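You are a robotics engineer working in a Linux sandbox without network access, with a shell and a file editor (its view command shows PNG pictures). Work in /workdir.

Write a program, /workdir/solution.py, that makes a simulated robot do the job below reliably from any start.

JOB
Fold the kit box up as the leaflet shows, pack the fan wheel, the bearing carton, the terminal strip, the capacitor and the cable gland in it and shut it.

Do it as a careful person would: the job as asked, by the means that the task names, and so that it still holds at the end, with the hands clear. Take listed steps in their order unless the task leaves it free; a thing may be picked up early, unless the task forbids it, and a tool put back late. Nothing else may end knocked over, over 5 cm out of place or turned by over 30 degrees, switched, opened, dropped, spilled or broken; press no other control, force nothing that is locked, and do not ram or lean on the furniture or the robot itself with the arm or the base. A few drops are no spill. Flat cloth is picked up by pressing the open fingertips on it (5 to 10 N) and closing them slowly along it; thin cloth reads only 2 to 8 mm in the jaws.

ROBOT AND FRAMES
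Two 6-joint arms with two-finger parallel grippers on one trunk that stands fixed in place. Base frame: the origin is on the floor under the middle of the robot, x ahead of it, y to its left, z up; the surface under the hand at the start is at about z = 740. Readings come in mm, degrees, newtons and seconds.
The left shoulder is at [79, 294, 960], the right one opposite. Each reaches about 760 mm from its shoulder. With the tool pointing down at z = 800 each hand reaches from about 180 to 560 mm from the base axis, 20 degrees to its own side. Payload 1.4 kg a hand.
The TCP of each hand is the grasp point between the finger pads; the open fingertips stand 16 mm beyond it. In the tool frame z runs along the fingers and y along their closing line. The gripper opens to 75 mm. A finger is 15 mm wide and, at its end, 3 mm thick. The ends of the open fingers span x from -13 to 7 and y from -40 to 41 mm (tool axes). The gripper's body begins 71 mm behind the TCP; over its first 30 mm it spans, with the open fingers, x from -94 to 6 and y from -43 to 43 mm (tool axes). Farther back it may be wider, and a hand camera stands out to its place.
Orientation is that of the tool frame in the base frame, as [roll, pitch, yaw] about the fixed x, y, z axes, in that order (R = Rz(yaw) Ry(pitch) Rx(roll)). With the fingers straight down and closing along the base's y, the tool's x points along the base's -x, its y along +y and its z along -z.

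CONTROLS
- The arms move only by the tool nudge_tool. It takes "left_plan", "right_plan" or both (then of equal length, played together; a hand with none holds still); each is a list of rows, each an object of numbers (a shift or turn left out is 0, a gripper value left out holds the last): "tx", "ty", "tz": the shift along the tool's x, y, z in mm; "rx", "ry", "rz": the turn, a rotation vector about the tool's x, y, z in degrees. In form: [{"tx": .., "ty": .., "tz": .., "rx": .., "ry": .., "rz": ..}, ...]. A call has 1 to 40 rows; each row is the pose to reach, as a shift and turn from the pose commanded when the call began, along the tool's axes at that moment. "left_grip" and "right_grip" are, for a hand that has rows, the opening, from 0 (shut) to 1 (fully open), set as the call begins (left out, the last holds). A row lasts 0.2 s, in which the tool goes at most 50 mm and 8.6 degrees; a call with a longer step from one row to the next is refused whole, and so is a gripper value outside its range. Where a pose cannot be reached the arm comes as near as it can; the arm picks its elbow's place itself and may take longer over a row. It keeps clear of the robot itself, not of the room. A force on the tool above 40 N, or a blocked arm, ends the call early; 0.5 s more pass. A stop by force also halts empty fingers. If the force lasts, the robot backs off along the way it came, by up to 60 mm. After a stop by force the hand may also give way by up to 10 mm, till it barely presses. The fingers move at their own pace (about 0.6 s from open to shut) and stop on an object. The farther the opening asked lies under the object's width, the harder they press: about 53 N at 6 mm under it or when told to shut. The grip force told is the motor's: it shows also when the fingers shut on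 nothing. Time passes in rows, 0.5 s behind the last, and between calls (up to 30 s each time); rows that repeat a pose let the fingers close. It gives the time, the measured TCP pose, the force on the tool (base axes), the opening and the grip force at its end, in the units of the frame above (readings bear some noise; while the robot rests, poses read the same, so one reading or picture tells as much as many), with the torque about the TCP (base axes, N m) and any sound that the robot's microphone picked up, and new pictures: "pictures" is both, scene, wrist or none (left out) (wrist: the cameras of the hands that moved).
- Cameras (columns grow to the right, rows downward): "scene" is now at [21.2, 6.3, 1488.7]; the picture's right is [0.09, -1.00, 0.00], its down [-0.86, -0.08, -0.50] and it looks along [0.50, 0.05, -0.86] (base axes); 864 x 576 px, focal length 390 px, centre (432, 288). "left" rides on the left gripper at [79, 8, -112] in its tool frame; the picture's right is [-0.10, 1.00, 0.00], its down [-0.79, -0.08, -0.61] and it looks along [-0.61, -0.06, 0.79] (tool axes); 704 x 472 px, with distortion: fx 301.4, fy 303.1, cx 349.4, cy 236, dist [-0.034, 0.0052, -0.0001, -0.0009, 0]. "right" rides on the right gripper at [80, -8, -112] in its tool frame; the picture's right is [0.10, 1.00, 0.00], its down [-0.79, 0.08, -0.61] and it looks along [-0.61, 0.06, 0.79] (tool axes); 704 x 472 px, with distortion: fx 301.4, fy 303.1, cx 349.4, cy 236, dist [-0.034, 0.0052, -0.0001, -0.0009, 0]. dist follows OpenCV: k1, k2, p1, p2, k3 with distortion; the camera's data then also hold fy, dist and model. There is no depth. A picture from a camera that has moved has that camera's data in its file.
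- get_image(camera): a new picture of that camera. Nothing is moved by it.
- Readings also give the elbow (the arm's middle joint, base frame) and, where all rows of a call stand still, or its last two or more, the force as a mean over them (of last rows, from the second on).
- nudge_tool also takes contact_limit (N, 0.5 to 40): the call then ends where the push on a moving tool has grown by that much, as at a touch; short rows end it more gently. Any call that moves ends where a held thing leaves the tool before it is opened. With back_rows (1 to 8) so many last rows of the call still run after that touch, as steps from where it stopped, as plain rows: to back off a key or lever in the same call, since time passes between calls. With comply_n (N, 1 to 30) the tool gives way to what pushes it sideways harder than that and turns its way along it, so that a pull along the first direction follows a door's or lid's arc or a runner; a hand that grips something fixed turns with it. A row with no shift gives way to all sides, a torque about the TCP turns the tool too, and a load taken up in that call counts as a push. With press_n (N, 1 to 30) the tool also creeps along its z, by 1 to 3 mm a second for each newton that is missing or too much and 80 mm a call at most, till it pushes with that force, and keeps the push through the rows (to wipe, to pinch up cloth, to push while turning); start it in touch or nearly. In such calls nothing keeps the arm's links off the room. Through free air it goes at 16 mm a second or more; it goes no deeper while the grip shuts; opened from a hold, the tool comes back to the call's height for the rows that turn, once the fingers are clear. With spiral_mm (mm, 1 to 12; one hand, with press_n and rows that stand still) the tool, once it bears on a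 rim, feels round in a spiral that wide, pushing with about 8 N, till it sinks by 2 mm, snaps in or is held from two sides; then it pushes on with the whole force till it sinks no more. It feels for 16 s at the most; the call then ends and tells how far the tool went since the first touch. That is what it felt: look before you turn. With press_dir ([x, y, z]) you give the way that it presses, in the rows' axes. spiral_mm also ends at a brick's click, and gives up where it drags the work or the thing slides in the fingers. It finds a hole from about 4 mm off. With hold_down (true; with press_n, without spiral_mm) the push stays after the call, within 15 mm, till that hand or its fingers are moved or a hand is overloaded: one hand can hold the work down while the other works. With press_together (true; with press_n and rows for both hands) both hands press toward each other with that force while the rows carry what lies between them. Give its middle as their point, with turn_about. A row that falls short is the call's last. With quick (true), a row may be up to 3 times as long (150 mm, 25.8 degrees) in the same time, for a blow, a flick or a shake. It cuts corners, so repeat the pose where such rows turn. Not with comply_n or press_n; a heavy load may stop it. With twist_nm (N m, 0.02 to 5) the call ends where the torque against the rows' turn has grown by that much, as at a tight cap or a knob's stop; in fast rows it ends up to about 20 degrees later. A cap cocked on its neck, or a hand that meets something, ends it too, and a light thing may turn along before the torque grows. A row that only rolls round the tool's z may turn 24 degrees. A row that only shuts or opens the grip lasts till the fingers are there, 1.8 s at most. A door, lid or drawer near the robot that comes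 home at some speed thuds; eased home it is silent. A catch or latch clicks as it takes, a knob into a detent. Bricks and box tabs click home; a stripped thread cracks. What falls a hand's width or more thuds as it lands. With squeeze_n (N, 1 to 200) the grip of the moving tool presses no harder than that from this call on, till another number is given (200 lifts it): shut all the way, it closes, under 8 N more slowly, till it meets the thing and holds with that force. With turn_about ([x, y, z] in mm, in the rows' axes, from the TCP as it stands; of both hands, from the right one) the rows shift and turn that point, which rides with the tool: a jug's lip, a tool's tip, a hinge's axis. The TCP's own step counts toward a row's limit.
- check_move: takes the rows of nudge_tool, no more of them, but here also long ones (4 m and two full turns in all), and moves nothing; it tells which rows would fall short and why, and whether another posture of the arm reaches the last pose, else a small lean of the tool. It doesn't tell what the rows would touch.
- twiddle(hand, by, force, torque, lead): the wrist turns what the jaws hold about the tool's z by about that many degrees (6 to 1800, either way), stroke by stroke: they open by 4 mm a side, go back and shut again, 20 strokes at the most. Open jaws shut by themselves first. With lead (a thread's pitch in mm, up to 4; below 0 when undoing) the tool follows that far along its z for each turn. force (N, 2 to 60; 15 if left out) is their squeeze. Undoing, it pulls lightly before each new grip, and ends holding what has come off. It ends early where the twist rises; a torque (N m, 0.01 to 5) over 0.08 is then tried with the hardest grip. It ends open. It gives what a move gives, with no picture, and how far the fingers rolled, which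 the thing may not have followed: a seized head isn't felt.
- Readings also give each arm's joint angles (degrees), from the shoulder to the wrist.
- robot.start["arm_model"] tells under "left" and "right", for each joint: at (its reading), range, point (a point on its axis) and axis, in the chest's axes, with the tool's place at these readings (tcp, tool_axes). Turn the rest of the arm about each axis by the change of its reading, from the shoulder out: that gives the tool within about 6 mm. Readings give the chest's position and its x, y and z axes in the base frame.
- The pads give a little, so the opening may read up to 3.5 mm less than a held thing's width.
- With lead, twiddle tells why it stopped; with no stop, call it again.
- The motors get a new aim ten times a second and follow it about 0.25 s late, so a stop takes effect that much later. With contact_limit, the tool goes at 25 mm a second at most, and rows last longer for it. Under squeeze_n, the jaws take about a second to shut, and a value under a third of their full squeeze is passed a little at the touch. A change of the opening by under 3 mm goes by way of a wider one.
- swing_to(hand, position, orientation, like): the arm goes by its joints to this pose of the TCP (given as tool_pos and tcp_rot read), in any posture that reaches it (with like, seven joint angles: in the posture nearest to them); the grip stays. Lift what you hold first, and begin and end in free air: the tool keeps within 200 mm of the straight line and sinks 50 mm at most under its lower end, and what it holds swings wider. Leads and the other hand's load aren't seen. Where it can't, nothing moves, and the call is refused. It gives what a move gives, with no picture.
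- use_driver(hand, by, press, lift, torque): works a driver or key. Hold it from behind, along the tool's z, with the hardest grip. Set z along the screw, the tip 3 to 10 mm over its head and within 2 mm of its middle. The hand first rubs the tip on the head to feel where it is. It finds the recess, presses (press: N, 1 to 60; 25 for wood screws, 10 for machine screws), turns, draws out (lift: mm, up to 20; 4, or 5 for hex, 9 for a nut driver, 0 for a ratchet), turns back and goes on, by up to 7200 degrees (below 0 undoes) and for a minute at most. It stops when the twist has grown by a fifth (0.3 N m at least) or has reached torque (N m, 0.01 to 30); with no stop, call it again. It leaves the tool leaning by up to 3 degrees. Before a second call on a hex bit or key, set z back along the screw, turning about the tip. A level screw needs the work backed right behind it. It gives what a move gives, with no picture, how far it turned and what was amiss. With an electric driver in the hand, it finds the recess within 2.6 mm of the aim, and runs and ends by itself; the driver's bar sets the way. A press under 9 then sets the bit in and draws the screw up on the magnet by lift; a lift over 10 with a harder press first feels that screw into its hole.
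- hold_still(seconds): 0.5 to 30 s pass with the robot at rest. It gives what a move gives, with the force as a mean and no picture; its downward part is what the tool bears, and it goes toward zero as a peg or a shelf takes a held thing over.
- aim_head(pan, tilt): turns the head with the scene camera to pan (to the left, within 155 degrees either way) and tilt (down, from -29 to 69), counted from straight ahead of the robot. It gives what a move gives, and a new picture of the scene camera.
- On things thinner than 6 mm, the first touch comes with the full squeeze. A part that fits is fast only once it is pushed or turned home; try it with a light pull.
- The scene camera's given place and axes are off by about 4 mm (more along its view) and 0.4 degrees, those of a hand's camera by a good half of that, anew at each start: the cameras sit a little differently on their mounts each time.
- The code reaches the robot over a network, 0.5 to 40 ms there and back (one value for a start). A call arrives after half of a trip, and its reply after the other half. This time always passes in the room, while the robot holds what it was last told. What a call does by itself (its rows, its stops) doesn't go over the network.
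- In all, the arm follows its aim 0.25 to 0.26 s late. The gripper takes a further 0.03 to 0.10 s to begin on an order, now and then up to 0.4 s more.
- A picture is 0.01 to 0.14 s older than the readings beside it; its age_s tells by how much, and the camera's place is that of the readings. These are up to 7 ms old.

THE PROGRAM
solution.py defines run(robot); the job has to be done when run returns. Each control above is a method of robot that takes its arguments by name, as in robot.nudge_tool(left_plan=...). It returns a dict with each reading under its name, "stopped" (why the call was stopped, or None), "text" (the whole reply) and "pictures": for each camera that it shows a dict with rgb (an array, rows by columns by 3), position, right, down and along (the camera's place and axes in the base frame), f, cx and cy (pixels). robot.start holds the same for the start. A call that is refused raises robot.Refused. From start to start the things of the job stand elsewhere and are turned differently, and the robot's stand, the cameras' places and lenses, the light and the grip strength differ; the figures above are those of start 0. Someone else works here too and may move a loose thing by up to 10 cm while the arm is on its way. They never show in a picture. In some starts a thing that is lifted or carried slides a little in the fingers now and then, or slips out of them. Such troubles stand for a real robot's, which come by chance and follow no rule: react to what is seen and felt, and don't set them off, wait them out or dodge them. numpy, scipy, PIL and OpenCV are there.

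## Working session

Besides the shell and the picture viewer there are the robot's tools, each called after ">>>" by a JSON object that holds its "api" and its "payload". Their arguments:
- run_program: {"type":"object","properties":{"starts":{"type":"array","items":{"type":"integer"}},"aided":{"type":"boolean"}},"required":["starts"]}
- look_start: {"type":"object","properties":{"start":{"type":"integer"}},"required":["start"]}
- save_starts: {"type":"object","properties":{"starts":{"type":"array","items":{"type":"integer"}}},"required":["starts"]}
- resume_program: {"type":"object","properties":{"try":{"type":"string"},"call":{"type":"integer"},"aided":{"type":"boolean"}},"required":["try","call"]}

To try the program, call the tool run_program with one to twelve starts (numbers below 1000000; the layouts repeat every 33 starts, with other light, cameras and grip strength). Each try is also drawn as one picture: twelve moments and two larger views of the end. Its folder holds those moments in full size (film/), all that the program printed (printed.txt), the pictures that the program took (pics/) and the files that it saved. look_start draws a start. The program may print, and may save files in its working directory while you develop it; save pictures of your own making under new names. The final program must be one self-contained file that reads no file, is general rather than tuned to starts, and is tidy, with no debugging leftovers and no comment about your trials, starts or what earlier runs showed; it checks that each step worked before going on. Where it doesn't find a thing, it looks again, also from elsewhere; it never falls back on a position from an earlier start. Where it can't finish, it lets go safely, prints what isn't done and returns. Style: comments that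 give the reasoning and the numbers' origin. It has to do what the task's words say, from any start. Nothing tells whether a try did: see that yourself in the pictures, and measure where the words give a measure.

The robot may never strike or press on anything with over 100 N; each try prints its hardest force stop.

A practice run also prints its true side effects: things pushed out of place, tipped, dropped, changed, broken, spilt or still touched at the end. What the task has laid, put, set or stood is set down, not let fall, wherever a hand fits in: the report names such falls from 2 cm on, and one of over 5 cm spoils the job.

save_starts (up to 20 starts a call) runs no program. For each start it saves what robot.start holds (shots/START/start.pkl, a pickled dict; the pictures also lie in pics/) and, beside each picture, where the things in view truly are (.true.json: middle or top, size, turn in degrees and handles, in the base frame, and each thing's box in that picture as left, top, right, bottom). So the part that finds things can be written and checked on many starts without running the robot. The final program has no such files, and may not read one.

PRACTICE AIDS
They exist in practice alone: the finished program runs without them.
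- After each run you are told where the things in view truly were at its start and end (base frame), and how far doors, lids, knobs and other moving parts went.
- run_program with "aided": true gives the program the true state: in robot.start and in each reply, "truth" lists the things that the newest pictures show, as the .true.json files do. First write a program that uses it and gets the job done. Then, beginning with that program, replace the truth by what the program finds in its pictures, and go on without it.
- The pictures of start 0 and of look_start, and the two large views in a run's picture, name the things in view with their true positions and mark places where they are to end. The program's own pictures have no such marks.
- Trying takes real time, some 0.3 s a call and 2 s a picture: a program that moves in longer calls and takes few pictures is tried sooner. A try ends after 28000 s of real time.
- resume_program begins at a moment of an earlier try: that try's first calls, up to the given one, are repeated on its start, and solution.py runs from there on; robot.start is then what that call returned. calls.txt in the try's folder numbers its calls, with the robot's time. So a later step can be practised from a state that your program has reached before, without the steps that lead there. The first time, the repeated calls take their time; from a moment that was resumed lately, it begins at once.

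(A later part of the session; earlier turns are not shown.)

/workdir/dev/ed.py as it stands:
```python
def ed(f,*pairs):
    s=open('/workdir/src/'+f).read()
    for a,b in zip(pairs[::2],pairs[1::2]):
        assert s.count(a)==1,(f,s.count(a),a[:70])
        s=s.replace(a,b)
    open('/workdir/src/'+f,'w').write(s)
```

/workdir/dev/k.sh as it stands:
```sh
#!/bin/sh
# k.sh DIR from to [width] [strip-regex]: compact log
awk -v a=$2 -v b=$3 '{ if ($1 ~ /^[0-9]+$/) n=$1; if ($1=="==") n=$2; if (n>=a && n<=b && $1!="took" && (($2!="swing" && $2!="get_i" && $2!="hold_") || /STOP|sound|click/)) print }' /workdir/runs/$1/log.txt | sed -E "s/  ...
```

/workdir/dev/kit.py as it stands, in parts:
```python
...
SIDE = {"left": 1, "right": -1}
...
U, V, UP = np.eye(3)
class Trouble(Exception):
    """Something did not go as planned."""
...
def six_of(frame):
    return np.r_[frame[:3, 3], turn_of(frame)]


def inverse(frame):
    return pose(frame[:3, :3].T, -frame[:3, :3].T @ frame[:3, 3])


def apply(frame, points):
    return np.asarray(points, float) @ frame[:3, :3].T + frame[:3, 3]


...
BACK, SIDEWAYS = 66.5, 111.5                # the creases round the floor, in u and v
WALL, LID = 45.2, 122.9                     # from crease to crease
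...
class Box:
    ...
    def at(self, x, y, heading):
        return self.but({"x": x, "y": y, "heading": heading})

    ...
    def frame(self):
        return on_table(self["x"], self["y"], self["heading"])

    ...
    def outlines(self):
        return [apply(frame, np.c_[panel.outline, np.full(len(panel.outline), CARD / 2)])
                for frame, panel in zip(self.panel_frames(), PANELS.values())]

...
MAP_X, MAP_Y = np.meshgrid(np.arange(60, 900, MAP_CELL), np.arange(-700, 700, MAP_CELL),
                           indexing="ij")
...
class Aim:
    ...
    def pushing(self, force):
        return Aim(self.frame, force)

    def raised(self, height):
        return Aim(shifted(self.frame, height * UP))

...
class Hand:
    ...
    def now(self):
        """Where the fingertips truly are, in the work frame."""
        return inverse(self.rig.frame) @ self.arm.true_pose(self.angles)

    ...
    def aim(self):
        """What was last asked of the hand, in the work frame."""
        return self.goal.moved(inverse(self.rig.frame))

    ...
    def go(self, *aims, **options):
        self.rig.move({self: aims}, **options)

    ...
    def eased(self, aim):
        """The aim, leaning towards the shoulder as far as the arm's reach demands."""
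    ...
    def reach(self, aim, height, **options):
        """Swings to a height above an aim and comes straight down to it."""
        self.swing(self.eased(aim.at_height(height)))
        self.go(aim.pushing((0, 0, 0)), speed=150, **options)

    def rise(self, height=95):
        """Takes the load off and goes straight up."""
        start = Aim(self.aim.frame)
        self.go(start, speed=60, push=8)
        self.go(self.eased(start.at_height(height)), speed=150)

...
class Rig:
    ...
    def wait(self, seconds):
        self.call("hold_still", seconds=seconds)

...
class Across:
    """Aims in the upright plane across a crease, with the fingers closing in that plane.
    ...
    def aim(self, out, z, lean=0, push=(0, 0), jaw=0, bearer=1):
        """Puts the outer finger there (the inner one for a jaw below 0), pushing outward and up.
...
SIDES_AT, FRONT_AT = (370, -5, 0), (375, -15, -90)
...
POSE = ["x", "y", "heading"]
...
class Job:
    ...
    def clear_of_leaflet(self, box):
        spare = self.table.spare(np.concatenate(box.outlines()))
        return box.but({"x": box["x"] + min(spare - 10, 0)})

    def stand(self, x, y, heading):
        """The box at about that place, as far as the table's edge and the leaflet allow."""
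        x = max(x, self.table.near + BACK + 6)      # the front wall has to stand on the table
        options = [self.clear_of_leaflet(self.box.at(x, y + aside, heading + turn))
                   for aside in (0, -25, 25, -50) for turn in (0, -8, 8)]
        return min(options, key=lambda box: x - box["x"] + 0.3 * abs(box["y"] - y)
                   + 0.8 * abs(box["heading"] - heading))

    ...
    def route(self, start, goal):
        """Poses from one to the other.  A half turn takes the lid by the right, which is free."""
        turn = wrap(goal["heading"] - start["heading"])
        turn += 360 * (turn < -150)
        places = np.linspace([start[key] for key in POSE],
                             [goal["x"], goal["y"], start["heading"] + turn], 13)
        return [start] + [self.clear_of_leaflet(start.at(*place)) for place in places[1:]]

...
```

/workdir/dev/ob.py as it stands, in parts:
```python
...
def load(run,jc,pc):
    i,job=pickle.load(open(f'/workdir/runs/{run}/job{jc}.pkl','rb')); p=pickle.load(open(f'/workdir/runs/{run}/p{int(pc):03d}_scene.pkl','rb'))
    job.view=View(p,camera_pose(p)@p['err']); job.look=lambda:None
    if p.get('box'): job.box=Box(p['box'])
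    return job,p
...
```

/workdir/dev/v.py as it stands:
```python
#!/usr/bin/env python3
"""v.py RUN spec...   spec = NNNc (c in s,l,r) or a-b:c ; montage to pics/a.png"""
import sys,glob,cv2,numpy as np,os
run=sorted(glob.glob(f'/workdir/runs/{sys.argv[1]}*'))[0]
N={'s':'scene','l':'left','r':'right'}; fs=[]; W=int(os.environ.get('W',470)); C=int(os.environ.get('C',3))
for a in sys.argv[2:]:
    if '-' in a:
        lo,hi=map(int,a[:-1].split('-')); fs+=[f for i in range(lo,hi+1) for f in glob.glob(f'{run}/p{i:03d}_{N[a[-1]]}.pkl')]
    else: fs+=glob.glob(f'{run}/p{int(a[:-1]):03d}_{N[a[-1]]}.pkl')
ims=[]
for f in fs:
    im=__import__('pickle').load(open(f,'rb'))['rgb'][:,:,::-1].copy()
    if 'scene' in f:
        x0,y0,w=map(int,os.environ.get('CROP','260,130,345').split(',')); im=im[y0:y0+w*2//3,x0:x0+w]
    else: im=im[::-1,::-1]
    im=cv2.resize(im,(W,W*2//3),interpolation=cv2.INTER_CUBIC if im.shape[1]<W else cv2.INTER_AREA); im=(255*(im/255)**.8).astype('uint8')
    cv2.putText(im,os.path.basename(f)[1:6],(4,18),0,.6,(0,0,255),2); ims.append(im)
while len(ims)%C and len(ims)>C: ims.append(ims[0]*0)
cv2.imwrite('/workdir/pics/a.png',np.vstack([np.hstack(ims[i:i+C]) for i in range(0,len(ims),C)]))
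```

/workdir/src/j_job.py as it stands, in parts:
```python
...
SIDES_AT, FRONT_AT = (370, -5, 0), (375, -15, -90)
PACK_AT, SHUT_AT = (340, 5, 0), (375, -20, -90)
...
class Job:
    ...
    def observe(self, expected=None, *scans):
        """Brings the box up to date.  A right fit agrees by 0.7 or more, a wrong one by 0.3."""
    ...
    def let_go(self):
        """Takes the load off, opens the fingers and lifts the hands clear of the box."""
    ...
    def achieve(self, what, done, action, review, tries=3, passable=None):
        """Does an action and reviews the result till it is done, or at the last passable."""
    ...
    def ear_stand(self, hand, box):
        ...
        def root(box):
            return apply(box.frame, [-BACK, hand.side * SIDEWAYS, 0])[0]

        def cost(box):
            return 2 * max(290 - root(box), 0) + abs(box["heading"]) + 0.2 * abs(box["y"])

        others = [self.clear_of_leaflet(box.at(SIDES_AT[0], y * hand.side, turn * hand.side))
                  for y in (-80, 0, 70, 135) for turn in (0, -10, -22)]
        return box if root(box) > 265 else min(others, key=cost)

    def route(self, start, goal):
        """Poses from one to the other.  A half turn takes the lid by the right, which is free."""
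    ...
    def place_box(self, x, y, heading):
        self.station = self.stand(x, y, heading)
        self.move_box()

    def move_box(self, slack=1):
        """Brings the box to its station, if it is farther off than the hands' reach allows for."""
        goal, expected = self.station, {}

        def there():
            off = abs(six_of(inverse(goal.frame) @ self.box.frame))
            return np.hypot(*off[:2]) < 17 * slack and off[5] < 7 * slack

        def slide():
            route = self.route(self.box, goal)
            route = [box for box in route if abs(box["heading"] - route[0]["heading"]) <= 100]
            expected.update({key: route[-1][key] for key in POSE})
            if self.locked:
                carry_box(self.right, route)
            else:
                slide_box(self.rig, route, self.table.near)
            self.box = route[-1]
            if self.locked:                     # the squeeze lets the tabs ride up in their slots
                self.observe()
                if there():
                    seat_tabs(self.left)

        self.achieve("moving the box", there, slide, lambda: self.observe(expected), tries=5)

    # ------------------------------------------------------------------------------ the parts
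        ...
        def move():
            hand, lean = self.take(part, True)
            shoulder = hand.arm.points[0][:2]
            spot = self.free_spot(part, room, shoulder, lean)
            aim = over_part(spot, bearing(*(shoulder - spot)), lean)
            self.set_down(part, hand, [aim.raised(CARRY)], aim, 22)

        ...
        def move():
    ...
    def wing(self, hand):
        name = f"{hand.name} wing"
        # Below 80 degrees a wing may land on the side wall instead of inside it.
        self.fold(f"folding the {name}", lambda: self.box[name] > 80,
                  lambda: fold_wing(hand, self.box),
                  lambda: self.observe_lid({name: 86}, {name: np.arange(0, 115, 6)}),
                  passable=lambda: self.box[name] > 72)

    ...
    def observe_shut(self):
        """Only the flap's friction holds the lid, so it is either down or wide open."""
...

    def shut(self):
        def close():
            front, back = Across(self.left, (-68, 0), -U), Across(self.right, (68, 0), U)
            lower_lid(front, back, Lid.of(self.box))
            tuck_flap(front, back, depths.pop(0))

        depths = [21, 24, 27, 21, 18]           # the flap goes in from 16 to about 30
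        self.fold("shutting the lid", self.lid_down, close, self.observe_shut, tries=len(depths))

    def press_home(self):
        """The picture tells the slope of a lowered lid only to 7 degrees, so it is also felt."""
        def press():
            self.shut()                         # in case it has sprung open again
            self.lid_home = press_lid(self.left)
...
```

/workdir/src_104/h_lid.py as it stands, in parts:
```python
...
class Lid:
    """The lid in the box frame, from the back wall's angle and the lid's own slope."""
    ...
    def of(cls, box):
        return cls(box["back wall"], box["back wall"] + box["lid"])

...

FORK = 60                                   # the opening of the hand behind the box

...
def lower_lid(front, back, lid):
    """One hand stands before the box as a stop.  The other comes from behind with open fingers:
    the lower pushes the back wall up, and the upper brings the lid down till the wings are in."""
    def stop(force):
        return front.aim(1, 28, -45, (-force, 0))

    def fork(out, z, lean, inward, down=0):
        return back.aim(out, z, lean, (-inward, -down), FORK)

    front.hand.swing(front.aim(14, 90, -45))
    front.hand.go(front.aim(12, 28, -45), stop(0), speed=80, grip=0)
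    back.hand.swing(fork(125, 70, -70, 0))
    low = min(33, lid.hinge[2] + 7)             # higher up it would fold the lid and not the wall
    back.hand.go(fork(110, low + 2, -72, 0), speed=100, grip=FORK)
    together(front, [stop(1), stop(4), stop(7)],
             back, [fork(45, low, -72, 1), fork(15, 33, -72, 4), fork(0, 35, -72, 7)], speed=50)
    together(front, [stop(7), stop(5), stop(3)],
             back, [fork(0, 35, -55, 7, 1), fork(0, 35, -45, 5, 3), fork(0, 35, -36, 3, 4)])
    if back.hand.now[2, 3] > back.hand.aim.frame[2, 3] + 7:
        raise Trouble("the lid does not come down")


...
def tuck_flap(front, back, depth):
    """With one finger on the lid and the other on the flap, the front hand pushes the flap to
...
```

```bash
cd /workdir; ls runs/104_start55/p*_scene.pkl | tail -14 | xargs -n1 basename | tr '\n' ' '; CROP=190,170,540 W=640 C=2 python dev/v.py 104_start55 126s 156s 198s 238s; sed -n 1,68p src/f_parts.py
```

```text
p068_scene.pkl p078_scene.pkl p102_scene.pkl p126_scene.pkl p136_scene.pkl p146_scene.pkl p156_scene.pkl p174_scene.pkl p187_scene.pkl p198_scene.pkl p208_scene.pkl p218_scene.pkl p228_scene.pkl p238_scene.pkl # ---------------------------------------------------------------------------------- the parts

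def blurred(image, mm):
    return cv2.GaussianBlur(image.astype("float32"), (0, 0), mm / MAP_CELL)


def surroundings(image):
    """The median of a map of log colours over 90 mm, in which no part is left."""
    return cv2.medianBlur(np.clip(image * 100 + 150.5, 0, 255).astype("uint8"), 45) / 100 - 1.5


def peaks(image, least):
    """Each local maximum of a map above a bound: its value, the cells round it and its place."""
    image = image.astype("float32")
    for row, column in np.argwhere((image > least) & (image == cv2.dilate(image, np.ones((9, 9))))):
        window = np.s_[max(row - 9, 0):row + 10, max(column - 9, 0):column + 10]
        weight = np.maximum(image[window] - image[row, column] / 2, 0)
        yield image[row, column], window, np.array([np.average(axis[window], weights=weight)
                                                    for axis in (MAP_X, MAP_Y)])


def circle_round(image, mm):
    """For each cell of a map, the values at eight points on a circle round it."""
    angles = np.arange(0, 360, 45)
    shifts = np.round(mm / MAP_CELL * np.c_[cos(angles), sin(angles)]).astype(int)
    return np.array([np.roll(image, shift, (0, 1)) for shift in shifts])


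def greyish(colour):
    """Whether a patch has little of the capacitor's white, the fan's black or the carton's blue."""
    light = colour.mean(2)
    return ((light > 0.22).mean() < 0.15 and (light < -1).mean() < 0.2
            and (colour[..., 2] - colour[..., 0] > 0.25).mean() < 0.15)


def distance_to(mask):
    """For each cell of the map, mm to the nearest cell of the mask."""
    return MAP_CELL * cv2.distanceTransform((~mask).astype("uint8"), cv2.DIST_L2, 5)


class Table:
    """The table's top up to its edges and to the leaflet's foot, as the first pictures show it."""

    def __init__(self, view, box):
        smooth = blurred(np.nan_to_num(view.mapped(view.colour), nan=-2), 2.5)
        slope = np.sqrt(sum(np.gradient(smooth, axis=axis) ** 2 for axis in (0, 1)).mean(2))
        even = grown((slope < 0.012) & (abs(smooth.mean(2)) < 0.45)
                     & (abs(smooth[..., 0] - smooth[..., 2]) < 0.14), -4)
        blank = paint([cell_of(outline) for outline in box.outlines()]) > 0
        count, labels = cv2.connectedComponents(even.astype("uint8"))
        # The floor may be of the table's colour, but it does not lie beside the blank's middle.
        beside = np.bincount(labels[grown(blank, 20) & even & (abs(MAP_X - 450) < 130)],
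                             minlength=count)
        bare = grown(np.isin(labels, np.nonzero(beside > 0.1 * beside.sum())[0]), 6)
        self.top = binary_fill_holes(grown(grown(bare | grown(blank, 2), 8), -8))
        # With the bays filled that parts near an edge leave, for looking and for the far edge.
        self.wide = distance_to(distance_to(self.top) > 60) > 60
        self.wide |= (paint([np.argwhere(self.top)]) > 0) & (MAP_X < 480)
        beyond = ~self.wide & (MAP_X > 520)
        self.far = np.where(beyond, MAP_X, MAP_X.max()).min(0)
        self.near = np.median(np.where(self.top, MAP_X, MAP_X.max()).min(0)[abs(MAP_Y[0]) < 420])

    def spare(self, points):
        """How much farther from the robot the points could lie before they meet the leaflet."""
        return (np.interp(points[:, 1], MAP_Y[0], self.far) - points[:, 0]).min()


class Part:
```

View /workdir/pics/a.png

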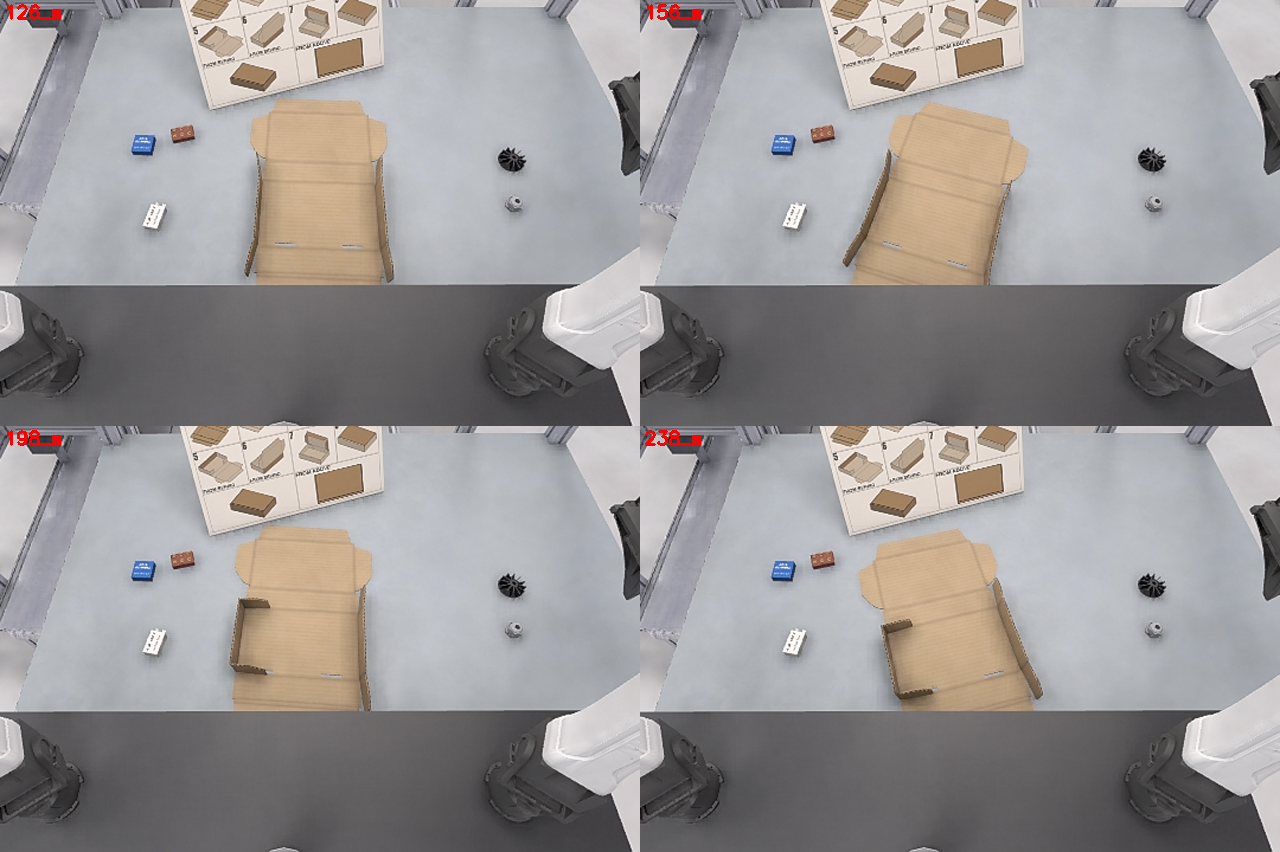

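```bash
cd /workdir; cat > /tmp/e.py <<'E'
import sys,pickle; sys.path.insert(0,'dev')
import numpy as np, kit
from kit import *
i,job=pickle.load(open('runs/104_start55/job126.pkl','rb'))
def near(b): return np.concatenate(b.outlines())[:,0].min()
for hand in (job.left,job.right):
  print(hand.name)
  for y in (-135,-80,0,70,135,180):
    row=[]
    for turn in (0,-10,-16,-22):
        b=job.clear_of_leaflet(job.box.at(370,y*hand.side,turn*hand.side))
        row.append('t%d x%.0f root%.0f near%.0f'%(turn,b['x'],apply(b.frame,[-BACK,hand.side*SIDEWAYS,0])[0],near(b)))
    print('  ',y*hand.side,' | '.join(row))
g=job.stand(*FRONT_AT); print([g[k] for k in POSE])
for st in ((302,-49,14),(323,-61,-2),(340,-135,10)):
  print([(round(b['x']),round(b['y']),round(b['heading']),round(near(b))) for b in job.route(job.box.at(*st),g)])
print(job.table.near,[ (int(y),int(f)) for y,f in zip(MAP_Y[0][::20],job.table.far[::20])])
E
OMP_NUM_THREADS=1 python /tmp/e.py | cut -c1-420; grep -E "^==|OBS|STOP" runs/102_start22/log.txt | cut -c1-150 | sed -n 8,50p
```

```text
left
   -135 t0 x327 root260 near161 | t-10 x344 root298 near166 | t-16 x353 root320 near168 | t-22 x349 root330 near159
   -80 t0 x317 root250 near151 | t-10 x313 root267 near135 | t-16 x316 root283 near131 | t-22 x345 root325 near155
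   0 t0 x291 root224 near125 | t-10 x297 root251 near119 | t-16 x302 root269 near117 | t-22 x310 root291 near120
   70 t0 x285 root218 near119 | t-10 x275 root229 near97 | t-16 x278 root245 near93 | t-22 x292 root273 near102
   135 t0 x309 root242 near143 | t-10 x281 root235 near103 | t-16 x268 root235 near83 | t-22 x273 root253 near82
   180 t0 x291 root224 near125 | t-10 x329 root282 near150 | t-16 x294 root261 near109 | t-22 x271 root251 near80
right
   135 t0 x309 root242 near143 | t-10 x279 root233 near101 | t-16 x270 root237 near85 | t-22 x269 root250 near79
   80 t0 x287 root221 near122 | t-10 x297 root251 near119 | t-16 x284 root251 near99 | t-22 x275 root255 near84
   0 t0 x291 root224 near125 | t-10 x303 root256 near124 | t-16 x308 root275 near123 | t-22 x301 root281 near110
   -70 t0 x313 root246 near147 | t-10 x319 root272 near140 | t-16 x326 root293 near141 | t-22 x315 root295 near124
   -135 t0 x327 root260 near161 | t-10 x339 root292 near160 | t-16 x347 root314 near162 | t-22 x355 root335 near164
   -180 t0 x350 root284 near185 | t-10 x347 root300 near168 | t-16 x360 root327 near175 | t-22 x351 root331 near160
[375, -15, -90]
[(302, -49, 14, 119), (307, -46, 5, 135), (306, -43, -3, 136), (308, -40, -12, 128), (312, -38, -21, 123), (332, -35, -29, 139), (338, -32, -38, 145), (345, -29, -47, 156), (351, -26, -55, 171), (357, -24, -64, 190), (363, -21, -73, 210), (369, -18, -81, 230), (375, -15, -90, 230)]
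[(323, -61, -2, 155), (312, -57, -9, 134), (312, -53, -17, 126), (325, -50, -24, 133), (340, -46, -31, 146), (344, -42, -39, 151), (349, -38, -46, 160), (353, -34, -53, 171), (358, -30, -61, 185), (362, -26, -68, 202), (366, -23, -75, 218), (371, -19, -83, 235), (375, -15, -90, 230)]
[(340, -135, 10, 162), (331, -125, 2, 163), (320, -115, -7, 147), (334, -105, -15, 150), (344, -95, -23, 153), (350, -85, -32, 156), (358, -75, -40, 165), (360, -65, -48, 173), (363, -55, -57, 185), (366, -45, -65, 201), (369, -35, -73, 218), (372, -25, -82, 234), (375, -15, -90, 230)]
196.0 [(-700, 898), (-660, 898), (-620, 898), (-580, 898), (-540, 898), (-500, 898), (-460, 898), (-420, 898), (-380, 898), (-340, 898), (-300, 898), (-260, 898), (-220, 678), (-180, 650), (-140, 646), (-100, 648), (-60, 610), (-20, 608), (20, 594), (60, 584), (100, 570), (140, 562), (180, 576), (220, 720), (260, 848), (300, 898), (340, 898), (380, 898), (420, 872), (460, 826), (500, 522), (540, 522), (580, 522), (62
  OBS (347,-147,-10)  ag0.97  ERR x-10 y+3 h+0
== 69 lay the blank straight
  OBS (304,-56,-1)  ag0.97  ERR x-10 y+4 h-0
== 79 fold up the left side
  OBS (304,-57,-1) ls=88 lfe=-12 lbe=-14 ag0.90  ERR x-11 y+3 h-0
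== 103 fold up the right side
  OBS (305,-56,-1) ls=88 lfe=-12 lbe=-15 rs=87 rfe=-9 rbe=-12 ag0.91  ERR x-11 y+4 h+1
== 127 fold in the left ears
  OBS (331,-91,-20) ls=88 lfe=-12 lbe=-14 rs=86 rfe=-9 rbe=-11 ag0.92  ERR x-11 y+3 h+0
  OBS (333,-90,-20) ls=82 lfe=82 lbe=93 rs=85 rfe=-9 rbe=-11 ag0.95  ERR x-11 y+4 h+0
== 156 fold in the right ears
  OBS (347,-102,9) ls=82 lfe=81 lbe=93 rs=86 rfe=-9 rbe=-13 ag0.96  ERR x-10 y+3 h+0
  OBS (339,-120,19) ls=81 lfe=81 lbe=93 rs=86 rfe=-9 rbe=-12 ag0.95  ERR x-11 y+3 h+0
  OBS (340,-120,19) ls=81 lfe=81 lbe=93 rs=83 rbe=91 ag0.96  ERR x-10 y+4 h+0
  OBS (340,-120,19) ls=81 lfe=80 lbe=93 rs=83 rfe=83 rbe=91 ag0.96  ERR x-11 y+4 h+0
== 208 straighten the left side
  OBS (347,-137,20) ls=82 lfe=81 lbe=93 rs=84 rfe=83 rbe=91 ag0.98  ERR x-11 y+3 h-0
== 215 straighten the right side
== 215 turn the front wall to the left hand
  OBS (313,-60,-47) ls=72 lfe=82 lbe=91 rs=82 rfe=82 rbe=90 ag0.92  ERR x-11 y+3 h-0
  OBS (357,-16,-80) ls=73 lfe=84 lbe=93 rs=78 rfe=83 rbe=90 ag0.91  ERR x-11 y+3 h+1
  OBS (370,-13,-87) ls=73 lfe=84 lbe=93 rs=78 rfe=84 rbe=91 ag0.92  ERR x-12 y+4 h-0
== 246 bend the front wall
  OBS (370,-11,-87) fw=19 ls=73 lfe=84 lbe=93 rs=82 rfe=85 rbe=91 ag0.90  ERR x-11 y+3 h-0
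== 264 roll the front wall over
  OBS (371,-10,-87) fw=86 wt=79 iw=100 ls=92 lfe=85 lbe=92 rs=84 rfe=83 rbe=90 ag0.95  ERR x-11 y+3 h+1
== 285 bend the back wall
  OBS (369,-10,-88) fw=90 wt=80 iw=99 bw=19 ls=89 lfe=90 lbe=89 rs=89 rfe=90 rbe=88 ag0.97  ERR x-14 y+4 h+0
== 303 turn the box back
  OBS (285,7,-1) fw=90 wt=80 iw=99 bw=18 ls=89 lfe=90 lbe=90 rs=89 rfe=90 rbe=88 ag0.84  ERR x-13 y+4 h+0
  OBS (285,7,-1) fw=90 wt=80 iw=99 bw=18 ls=89 lfe=90 lbe=90 rs=89 rfe=90 rbe=88 ag0.84  ERR x-13 y+4 h+0
== 318 raise the back wall and the lid
  OBS (260,14,-21) fw=90 wt=80 iw=99 bw=37 l=3 ls=89 lfe=90 lbe=94 rs=89 rfe=90 rbe=93 ag0.80  ERR x-11 y+4 h+0 rw-13 rbe+5
338 nudge carry_box:1542 |r aim[-63 0 24] got[-62.8 -0.6 82.3] rot[0 0 0] F[0 1 0] jaw36.2 right hand out of reach, approached as far as the arm can: 
  OBS (260,14,-21) fw=90 wt=80 iw=99 bw=38 l=2 ls=89 lfe=90 lbe=94 rs=89 rfe=90 rbe=93 ag0.81  ERR x-11 y+4 h+0 rw-13 rbe+5
  OBS (260,14,-21) fw=90 wt=80 iw=99 bw=38 l=2 ls=89 lfe=90 lbe=94 rs=89 rfe=90 rbe=93 ag0.81  ERR x-11 y+4 h+0 rw-13 rbe+5
  OBS (260,14,-21) fw=90 wt=80 iw=99 bw=38 l=2 ls=89 lfe=90 lbe=94 rs=89 rfe=90 rbe=93 ag0.81  ERR x-11 y+4 h+0 rw-13 rbe+5
  OBS (260,14,-21) fw=90 wt=80 iw=99 bw=38 l=2 ls=89 lfe=90 lbe=94 rs=89 rfe=90 rbe=93 ag0.81  ERR x-11 y+4 h+0 rw-13 rbe+5
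  OBS (260,14,-21) fw=90 wt=80 iw=99 bw=38 l=2 ls=89 lfe=90 lbe=94 rs=89 rfe=90 rbe=93 ag0.81  ERR x-11 y+4 h+0 rw-13 rbe+5
  OBS (260,14,-21) fw=90 wt=80 iw=99 bw=36 l=4 ls=89 lfe=90 lbe=94 rs=89 rfe=90 rbe=93 ag0.80  ERR x-11 y+4 h+0 rw-13 rbe+5
  OBS (260,14,-21) fw=90 wt=80 iw=99 bw=38 l=3 ls=89 lfe=90 lbe=94 rs=89 rfe=90 rbe=93 ag0.80  ERR x-11 y+4 h+0 rw-13 rbe+5
  OBS (260,14,-21) fw=90 wt=80 iw=99 bw=38 l=3 ls=89 lfe=90 lbe=94 rs=89 rfe=90 rbe=93 ag0.81  ERR x-11 y+4 h+0 rw-13 rbe+5
  OBS (260,14,-21) fw=90 wt=80 iw=99 bw=38 l=3 ls=89 lfe=90 lbe=94 rs=89 rfe=90 rbe=93 ag0.81  ERR x-11 y+4 h+0 rw-13 rbe+5
```

```bash
cd /workdir; python - <<'E'
import sys; sys.path.insert(0,'dev')
from ed import ed
ed('j_job.py','''        def cost(box):
            return 2 * max(290 - root(box), 0) + abs(box["heading"]) + 0.2 * abs(box["y"])

        others = [self.clear_of_leaflet(box.at(SIDES_AT[0], y * hand.side, turn * hand.side))
                  for y in (-80, 0, 70, 135) for turn in (0, -10, -22)]
''','''        def cost(box):
            nearest = np.concatenate(box.outlines())[:, 0].min()    # the robot bars it at 115 mm
            return (2 * max(290 - root(box), 0) + 3 * max(140 - nearest, 0)
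                    + abs(box["heading"]) + 0.2 * abs(box["y"]))

        others = [self.clear_of_leaflet(box.at(SIDES_AT[0], y * hand.side, turn * hand.side))
                  for y in (-135, -80, 0, 70, 135) for turn in (0, -10, -22)]
''','''        def there():
            off = abs(six_of(inverse(goal.frame) @ self.box.frame))
''','''        def there(slack=slack):
            off = abs(six_of(inverse(goal.frame) @ self.box.frame))
''','''        self.achieve("moving the box", there, slide, lambda: self.observe(expected), tries=5)
''','''        self.achieve("moving the box", there, slide, lambda: self.observe(expected), tries=5,
                     passable=lambda: there(slack + 1.5))
''','''        def close():
            front, back = Across(self.left, (-68, 0), -U), Across(self.right, (68, 0), U)
            lower_lid(front, back, Lid.of(self.box))
            tuck_flap(front, back, depths.pop(0))

        depths = [21, 24, 27, 21, 18]           # the flap goes in from 16 to about 30
''','''        def close():
            attempt, depth = next(attempts)
            if attempt % 2:                     # a wing may have landed on a side wall
                spread_sides(self.left)
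                self.observe_shut()
            front, back = Across(self.left, (-68, 0), -U), Across(self.right, (68, 0), U)
            lower_lid(front, back, Lid.of(self.box))
            tuck_flap(front, back, depth)

        depths = 21, 24, 27, 21, 18             # the flap goes in from 16 to about 30
        attempts = enumerate(depths)
''')
ed('h_lid.py','''FORK = 60 ''','''def spread_sides(hand):
    """Drags the side walls outward by their top edges: one that leans in by 2 degrees bars a wing.

    The pull is less than the friction that the press gives the box on the table.
    """
    for side in SIDE.values():
        edge = hand.eased(Across(hand, (-15, side * SIDEWAYS), -U).aim(0, WALL + 1))
        hand.reach(edge.raised(12), 90, grip=0)
        hand.go(edge.raised(4).pushing(-2 * UP), edge.pushing(-16 * UP),
                edge.pushing(5 * side * V - 16 * UP))
        hand.rise()


FORK = 60 ''')
E
sh dev/go.sh "resume=('104_start56',489),stop='xx',film=('shut',)"; python dev/lint.py
```

```text
attrs never read set()
```

>>> {"api": "resume_program", "payload": {"try": "104_start56", "call": 489, "aided": true}}

```text
start 56: the program ran to its end; ended at 1008 s after 111 calls; force stops 0; side effects: kit gland was dropped, not set down; cable gland was let fall 5 cm into its place; picture: runs/106_start56/film.png
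truly, at the start (base frame, mm): kit box middle [440.0, -118.0, 741.0], turned -111.0 degrees; fan wheel middle [702.0, -385.0, 749.0], turned -123.0 degrees; kit box inside top [441.0, -118.0, 743.0], turned -111.0 degrees; bearing carton middle [393.0, 163.0, 748.0], turned 145.0 degrees; terminal strip middle [484.0, 90.0, 751.0], turned 81.0 degrees; capacitor middle [533.0, 191.0, 749.0], turned 174.0 degrees; cable gland middle [404.0, -322.0, 751.0], turned 166.0 degrees; kit box right side middle [391.0, -243.0, 741.0], turned to 0.0 degrees (shut 90.0, open 0.0); kit box right back ear middle [474.0, -275.0, 741.0], turned to 0.0 degrees (shut 90.0, open 0.0); kit box right front ear middle [305.0, -209.0, 741.0], turned to -0.0 degrees (shut 90.0, open 0.0); kit box right lid wing middle [559.0, -297.0, 741.0], turned to 0.0 degrees (shut 90.0, open 0.0)
truly, at the end (base frame, mm): kit box middle [397.0, -58.0, 741.0], turned 180.0 degrees; fan wheel middle [404.0, -74.0, 752.0], turned -82.0 degrees; kit box inside top [397.0, -60.0, 743.0], turned 180.0 degrees; bearing carton middle [441.0, -34.0, 751.0], turned -90.0 degrees; terminal strip middle [484.0, -30.0, 754.0], turned 0.0 degrees; capacitor middle [481.0, -80.0, 752.0], turned 0.0 degrees; cable gland middle [442.0, -88.0, 754.0], turned 166.0 degrees; kit box lid flap middle [396.0, -154.0, 909.0], turned to 58.5 degrees (shut 90.0, open 0.0); kit box lid middle [396.0, -161.0, 837.0], turned to 33.9 degrees (shut 90.0, open 0.0); kit box right lid wing middle [287.0, -144.0, 842.0], turned to 80.8 degrees (shut 90.0, open 0.0); kit box left lid wing middle [505.0, -146.0, 842.0], turned to 85.9 degrees (shut 90.0, open 0.0); kit box back wall middle [397.0, -140.0, 759.0], turned to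 49.5 degrees (shut 90.0, open 0.0); kit box right back ear middle [311.0, -122.0, 763.0], turned to 87.7 degrees (shut 90.0, open 0.0)
truly, parts that move: kit box right side turns from 90 (shut) to 0 (open) degrees: 0 at the start, 0 to 91.7 on the way, 91.1 at the end; kit box right back ear turns from 90 (shut) to 0 (open) degrees: 0 at the start, 0 to 94 on the way, 87.7 at the end; kit box right front ear turns from 90 (shut) to 0 (open) degrees: -0 at the start, -0 to -0 on the way, -0 at the end; kit box right lid wing turns from 90 (shut) to 0 (open) degrees: 0 at the start, 0 to 86 on the way, 80.8 at the end; kit box lid flap turns from 90 (shut) to 0 (open) degrees: 55.3 at the start, 55.3 to 58.5 on the way, 58.5 at the end; kit box lid turns from 90 (shut) to 0 (open) degrees: 25.2 at the start, 25.2 to 42.6 on the way, 33.9 at the end; kit box left lid wing turns from 90 (shut) to 0 (open) degrees: 86.2 at the start, 85.9 to 86.2 on the way, 85.9 at the end; kit box back wall turns from 90 (shut) to 0 (open) degrees: 32.3 at the start, 32.3 to 90.7 on the way, 49.5 at the end
shutting the lid: the lid does not come down; looking again
shutting the lid: the lid does not come down; looking again
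shutting the lid: the lid does not come down; looking again
shutting the lid: the lid does not come down; looking again
shutting the lid: the lid does not come down; looking again
FAILED shut the lid @490 call 600 Trouble('shutting the lid did not work')
end (395,-58,-90) fw=90 wt=80 iw=99 bw=48 l=35 f=56 ls=89 lfe=90 lbe=84 lw=93 rs=89 rfe=90 rbe=86 rw=80
```

```bash
cd /workdir; sh dev/k.sh 106_start56 504 525 250 | head -30; CROP=330,230,270 W=400 C=4 python dev/v.py 106_start56 506-520s
```

```text
  OBS (377,-28,-88) fw=90 wt=80 iw=99 bw=46 l=35 f=54 lw=93 rw=83 ag0.86  ERR x-1 y-0 h-0 lw+7 rbe-4
508 spread_sides:1590 |l aim[-15 112 58] got[-17.1 113.4 57.9] F[1 3 1] jaw0.1 x=378 y=-28 h=-88 lw=86 wt=82.5 iw=96 fw=89.4 bw=48 l=34 f=57
509 spread_sides:1591 |l aim[-15 112 46] got[-21.2 132.7 39.3] rot[4 1 1] F[-2 -1 -11] jaw0.1 x=391 y=-28 h=-88 wt=82.5 iw=96 fw=89.4 lw=86 bw=48 l=34 f=57
510 spread_sides:1593 |l aim[-15 112 46] got[-16 109.9 44.4] F[1 2 -1] jaw0.1 x=386 y=-22 h=269 wt=82.5 iw=96 fw=89.4 lw=86 bw=46 l=33 f=57
511 spread_sides:1593 |l aim[-15 112 95] got[-14.7 110.5 93.6] F[-3 -2 1] jaw0.1 x=386 y=-22 h=269 lw=86 wt=82.5 iw=96 fw=89.4 l=33 bw=46 f=57
513 spread_sides:1590 |l aim[-15 -112 58] got[-14.1 -110.9 60.2] F[0 0 0] jaw0.1 x=386 y=-22 h=269 rw=85 wt=82.5 iw=96 fw=89.4 bw=46 l=33 f=57
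514 spread_sides:1591 |l aim[-15 -112 46] got[-45.6 -144.4 20 ] rot[-6 7 -1] F[1 1 -1] jaw0.1 x=383 y=-23 h=267 rw=85 iw=96 wt=82.5 fw=89.4 bw=46 l=33 f=57
515 spread_sides:1593 |l aim[-15 -112 46] got[-16.8 -115.1 43.7] F[0 1 0] jaw0.1 x=384 y=-24 h=267 rw=85 wt=82.5 iw=96 fw=89.4 bw=46 l=33 f=57
516 spread_sides:1593 |l aim[-15 -112 95] got[-16.4 -114.7 91.6] F[1 0 1] jaw0.1 x=384 y=-24 h=267 rw=85 wt=82.5 iw=96 fw=89.4 l=33 bw=46 f=57
  OBS (383,-24,-93) fw=90 wt=80 iw=99 bw=44 l=34 f=54 lw=93 rw=84 ag0.91  ERR x-1 y-0 h+0 lw+7
521 lower_lid:1614 |l aim[-69 0 28] got[-69.1 0.8 31 ] F[0 0 -1] jaw0.1 x=384 y=-24 h=267 wt=82.5 fw=89.4 iw=96 bw=46 l=33
523 lower_lid:1617 |r aim[169 0 64] got[171.1 0.7 63.5] F[1 1 -1] jaw59.8 x=384 y=-24 h=267 wt=82.5 fw=89.4 iw=96 l=33 bw=46 f=57 lw=86
524 together:1601 |l aim[-69 0 28] got[-64 -1.1 31.7] F[6 0 -2] jaw0.1 |r aim[59 0 64] got[61.1 -1.6 66.7] F[-8 0 0] jaw59.9 x=383 y=-26 h=267 wt=82.4 fw=90.6 iw=97 bw=91 l=36 f=57 rw=85
525 together:1601 |l aim[-69 0 28] got[-73.7 1.7 30.1] F[4 0 -2] jaw0.1 |r aim[44 0 53] got[47.6 1.2 65 ] rot[-2 4 0] F[-9 -1 -10] jaw59.8 x=386 y=-17 h=267 wt=82.4 fw=90.5 iw=97 l=42 bw=91 f=57 rw=84
```

View /workdir/pics/a.png

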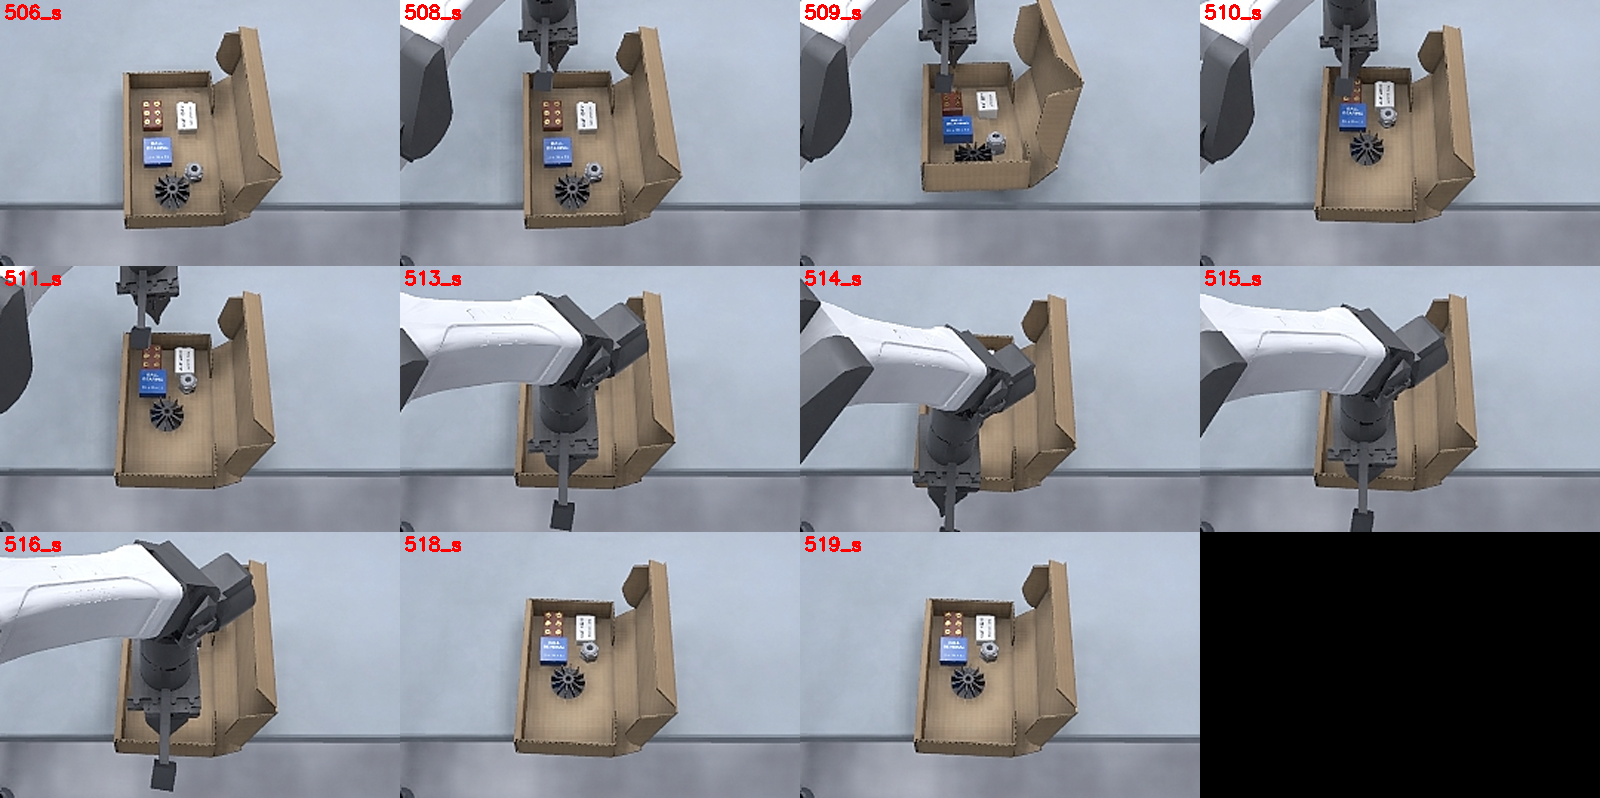

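```bash
cd /workdir; cp src_104/h_lid.py src/h_lid.py; python - <<'E'
import sys; sys.path.insert(0,'dev')
from ed import ed
ed('j_job.py','''    def shut(self):
        def close():
            attempt, depth = next(attempts)
            if attempt % 2:                     # a wing may have landed on a side wall
                spread_sides(self.left)
                self.observe_shut()
            front, back = Across(self.left, (-68, 0), -U), Across(self.right, (68, 0), U)
            lower_lid(front, back, Lid.of(self.box))
            tuck_flap(front, back, depth)

        depths = 21, 24, 27, 21, 18             # the flap goes in from 16 to about 30
        attempts = enumerate(depths)
''','''    def make_way_for_wings(self):
        """A side wall that a knock has left leaning in by 2 degrees is enough to bar a wing."""
        station = self.station
        self.let_go()
        self.observe_shut()
        try:
            self.place_box(*PACK_AT)
            spread_sides(self.rig)
        finally:
            self.station = station              # the next attempt takes the box back there

    def shut(self):
        def close():
            front, back = Across(self.left, (-68, 0), -U), Across(self.right, (68, 0), U)
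            if lower_lid(front, back, Lid.of(self.box)):
                tuck_flap(front, back, depths.pop(0))
            else:
                self.make_way_for_wings()

        depths = [21, 24, 27, 21, 18]           # the flap goes in from 16 to about 30
''')
ed('h_lid.py','''FORK = 60 ''','''def spread_sides(rig):
    """Pushes both side walls outward from within, at the same time so that the box stays put."""
    planes = [Across(hand, (-30, SIDEWAYS * hand.side), hand.side * V)
              for hand in rig.hands.values()]

    def both(*stages, **options):
        rig.move({plane.hand: [plane.aim(out, z, 10, (force, 0)) for out, z, force in stages]
                  for plane in planes}, **options)

    for plane in planes:
        plane.hand.reach(plane.aim(-18, 33, 10), 90, grip=0)
    both((-6, 33, 1), (-5, 33, 7))
    rig.wait(3)
    both((-5, 33, 1), (-18, 33, 0), (-25, 90, 0), speed=80)


FORK = 60 ''','''    the lower pushes the back wall up, and the upper brings the lid down till the wings are in."""
''','''    the lower pushes the back wall up, and the upper brings the lid down.  Tells whether the wings
    went in."""
''','''    if back.hand.now[2, 3] > back.hand.aim.frame[2, 3] + 7:
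        raise Trouble("the lid does not come down")
''','''    return back.hand.now[2, 3] < back.hand.aim.frame[2, 3] + 7
''')
E
sh dev/go.sh "resume=('104_start56',489),stop='xx',film=('shut',)"; python dev/lint.py
```

```text
attrs never read set()
```

>>> {"api": "resume_program", "payload": {"try": "104_start56", "call": 489, "aided": true}}

```text
start 56: the program ran to its end; ended at 1289 s after 304 calls; force stops 0; side effects: kit gland was dropped, not set down; cable gland was let fall 5 cm into its place; picture: runs/107_start56/film.png
truly, at the start (base frame, mm): kit box middle [440.0, -118.0, 741.0], turned -111.0 degrees; fan wheel middle [702.0, -385.0, 749.0], turned -123.0 degrees; kit box inside top [441.0, -118.0, 743.0], turned -111.0 degrees; bearing carton middle [393.0, 163.0, 748.0], turned 145.0 degrees; terminal strip middle [484.0, 90.0, 751.0], turned 81.0 degrees; capacitor middle [533.0, 191.0, 749.0], turned 174.0 degrees; cable gland middle [404.0, -322.0, 751.0], turned 166.0 degrees; kit box right side middle [391.0, -243.0, 741.0], turned to 0.0 degrees (shut 90.0, open 0.0); kit box right back ear middle [474.0, -275.0, 741.0], turned to 0.0 degrees (shut 90.0, open 0.0); kit box right front ear middle [305.0, -209.0, 741.0], turned to -0.0 degrees (shut 90.0, open 0.0); kit box right lid wing middle [559.0, -297.0, 741.0], turned to 0.0 degrees (shut 90.0, open 0.0)
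truly, at the end (base frame, mm): kit box middle [375.0, 12.0, 741.0], turned -91.0 degrees; fan wheel middle [372.0, -54.0, 752.0], turned -46.0 degrees; kit box inside top [377.0, 12.0, 743.0], turned -91.0 degrees; bearing carton middle [356.0, 7.0, 751.0], turned -1.0 degrees; terminal strip middle [352.0, 68.0, 754.0], turned 91.0 degrees; capacitor middle [403.0, 64.0, 752.0], turned 90.0 degrees; cable gland middle [405.0, -30.0, 754.0], turned -110.0 degrees; kit box left lid wing middle [467.0, 119.0, 841.0], turned to 86.0 degrees (shut 90.0, open 0.0); kit box left side middle [377.0, 123.0, 764.0], turned to 89.2 degrees (shut 90.0, open 0.0); kit box right lid wing middle [465.0, -99.0, 841.0], turned to 80.6 degrees (shut 90.0, open 0.0); kit box right side middle [374.0, -99.0, 764.0], turned to 90.8 degrees (shut 90.0, open 0.0)
truly, parts that move: kit box right side turns from 90 (shut) to 0 (open) degrees: 0 at the start, 0 to 91.7 on the way, 90.8 at the end; kit box right back ear turns from 90 (shut) to 0 (open) degrees: 0 at the start, 0 to 93.9 on the way, 87.4 at the end; kit box right front ear turns from 90 (shut) to 0 (open) degrees: -0 at the start, -0 to -0 on the way, -0 at the end; kit box right lid wing turns from 90 (shut) to 0 (open) degrees: 0 at the start, 0 to 86 on the way, 80.6 at the end; kit box lid flap turns from 90 (shut) to 0 (open) degrees: 55.3 at the start, 55.3 to 61.4 on the way, 60.5 at the end; kit box lid turns from 90 (shut) to 0 (open) degrees: 25.2 at the start, 25.2 to 42.6 on the way, 33.7 at the end; kit box left lid wing turns from 90 (shut) to 0 (open) degrees: 86.2 at the start, 86 to 86.2 on the way, 86 at the end; kit box back wall turns from 90 (shut) to 0 (open) degrees: 32.3 at the start, 32.3 to 90.7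 on the way, 47.4 at the end
shutting the lid: right hand out of reach, approached as far as the arm can; looking again
shutting the lid: right hand out of reach, approached as far as the arm can; looking again
shutting the lid: right hand out of reach, approached as far as the arm can; looking again
shutting the lid: right hand out of reach, approached as far as the arm can; looking again
shutting the lid: right hand out of reach, approached as far as the arm can; looking again
FAILED shut the lid @490 call 793 Trouble('shutting the lid did not work')
end (372,10,-1) fw=90 wt=80 iw=99 bw=29 l=51 f=59 ls=89 lfe=90 lbe=95 lw=86 rs=89 rfe=90 rbe=88 rw=81
```

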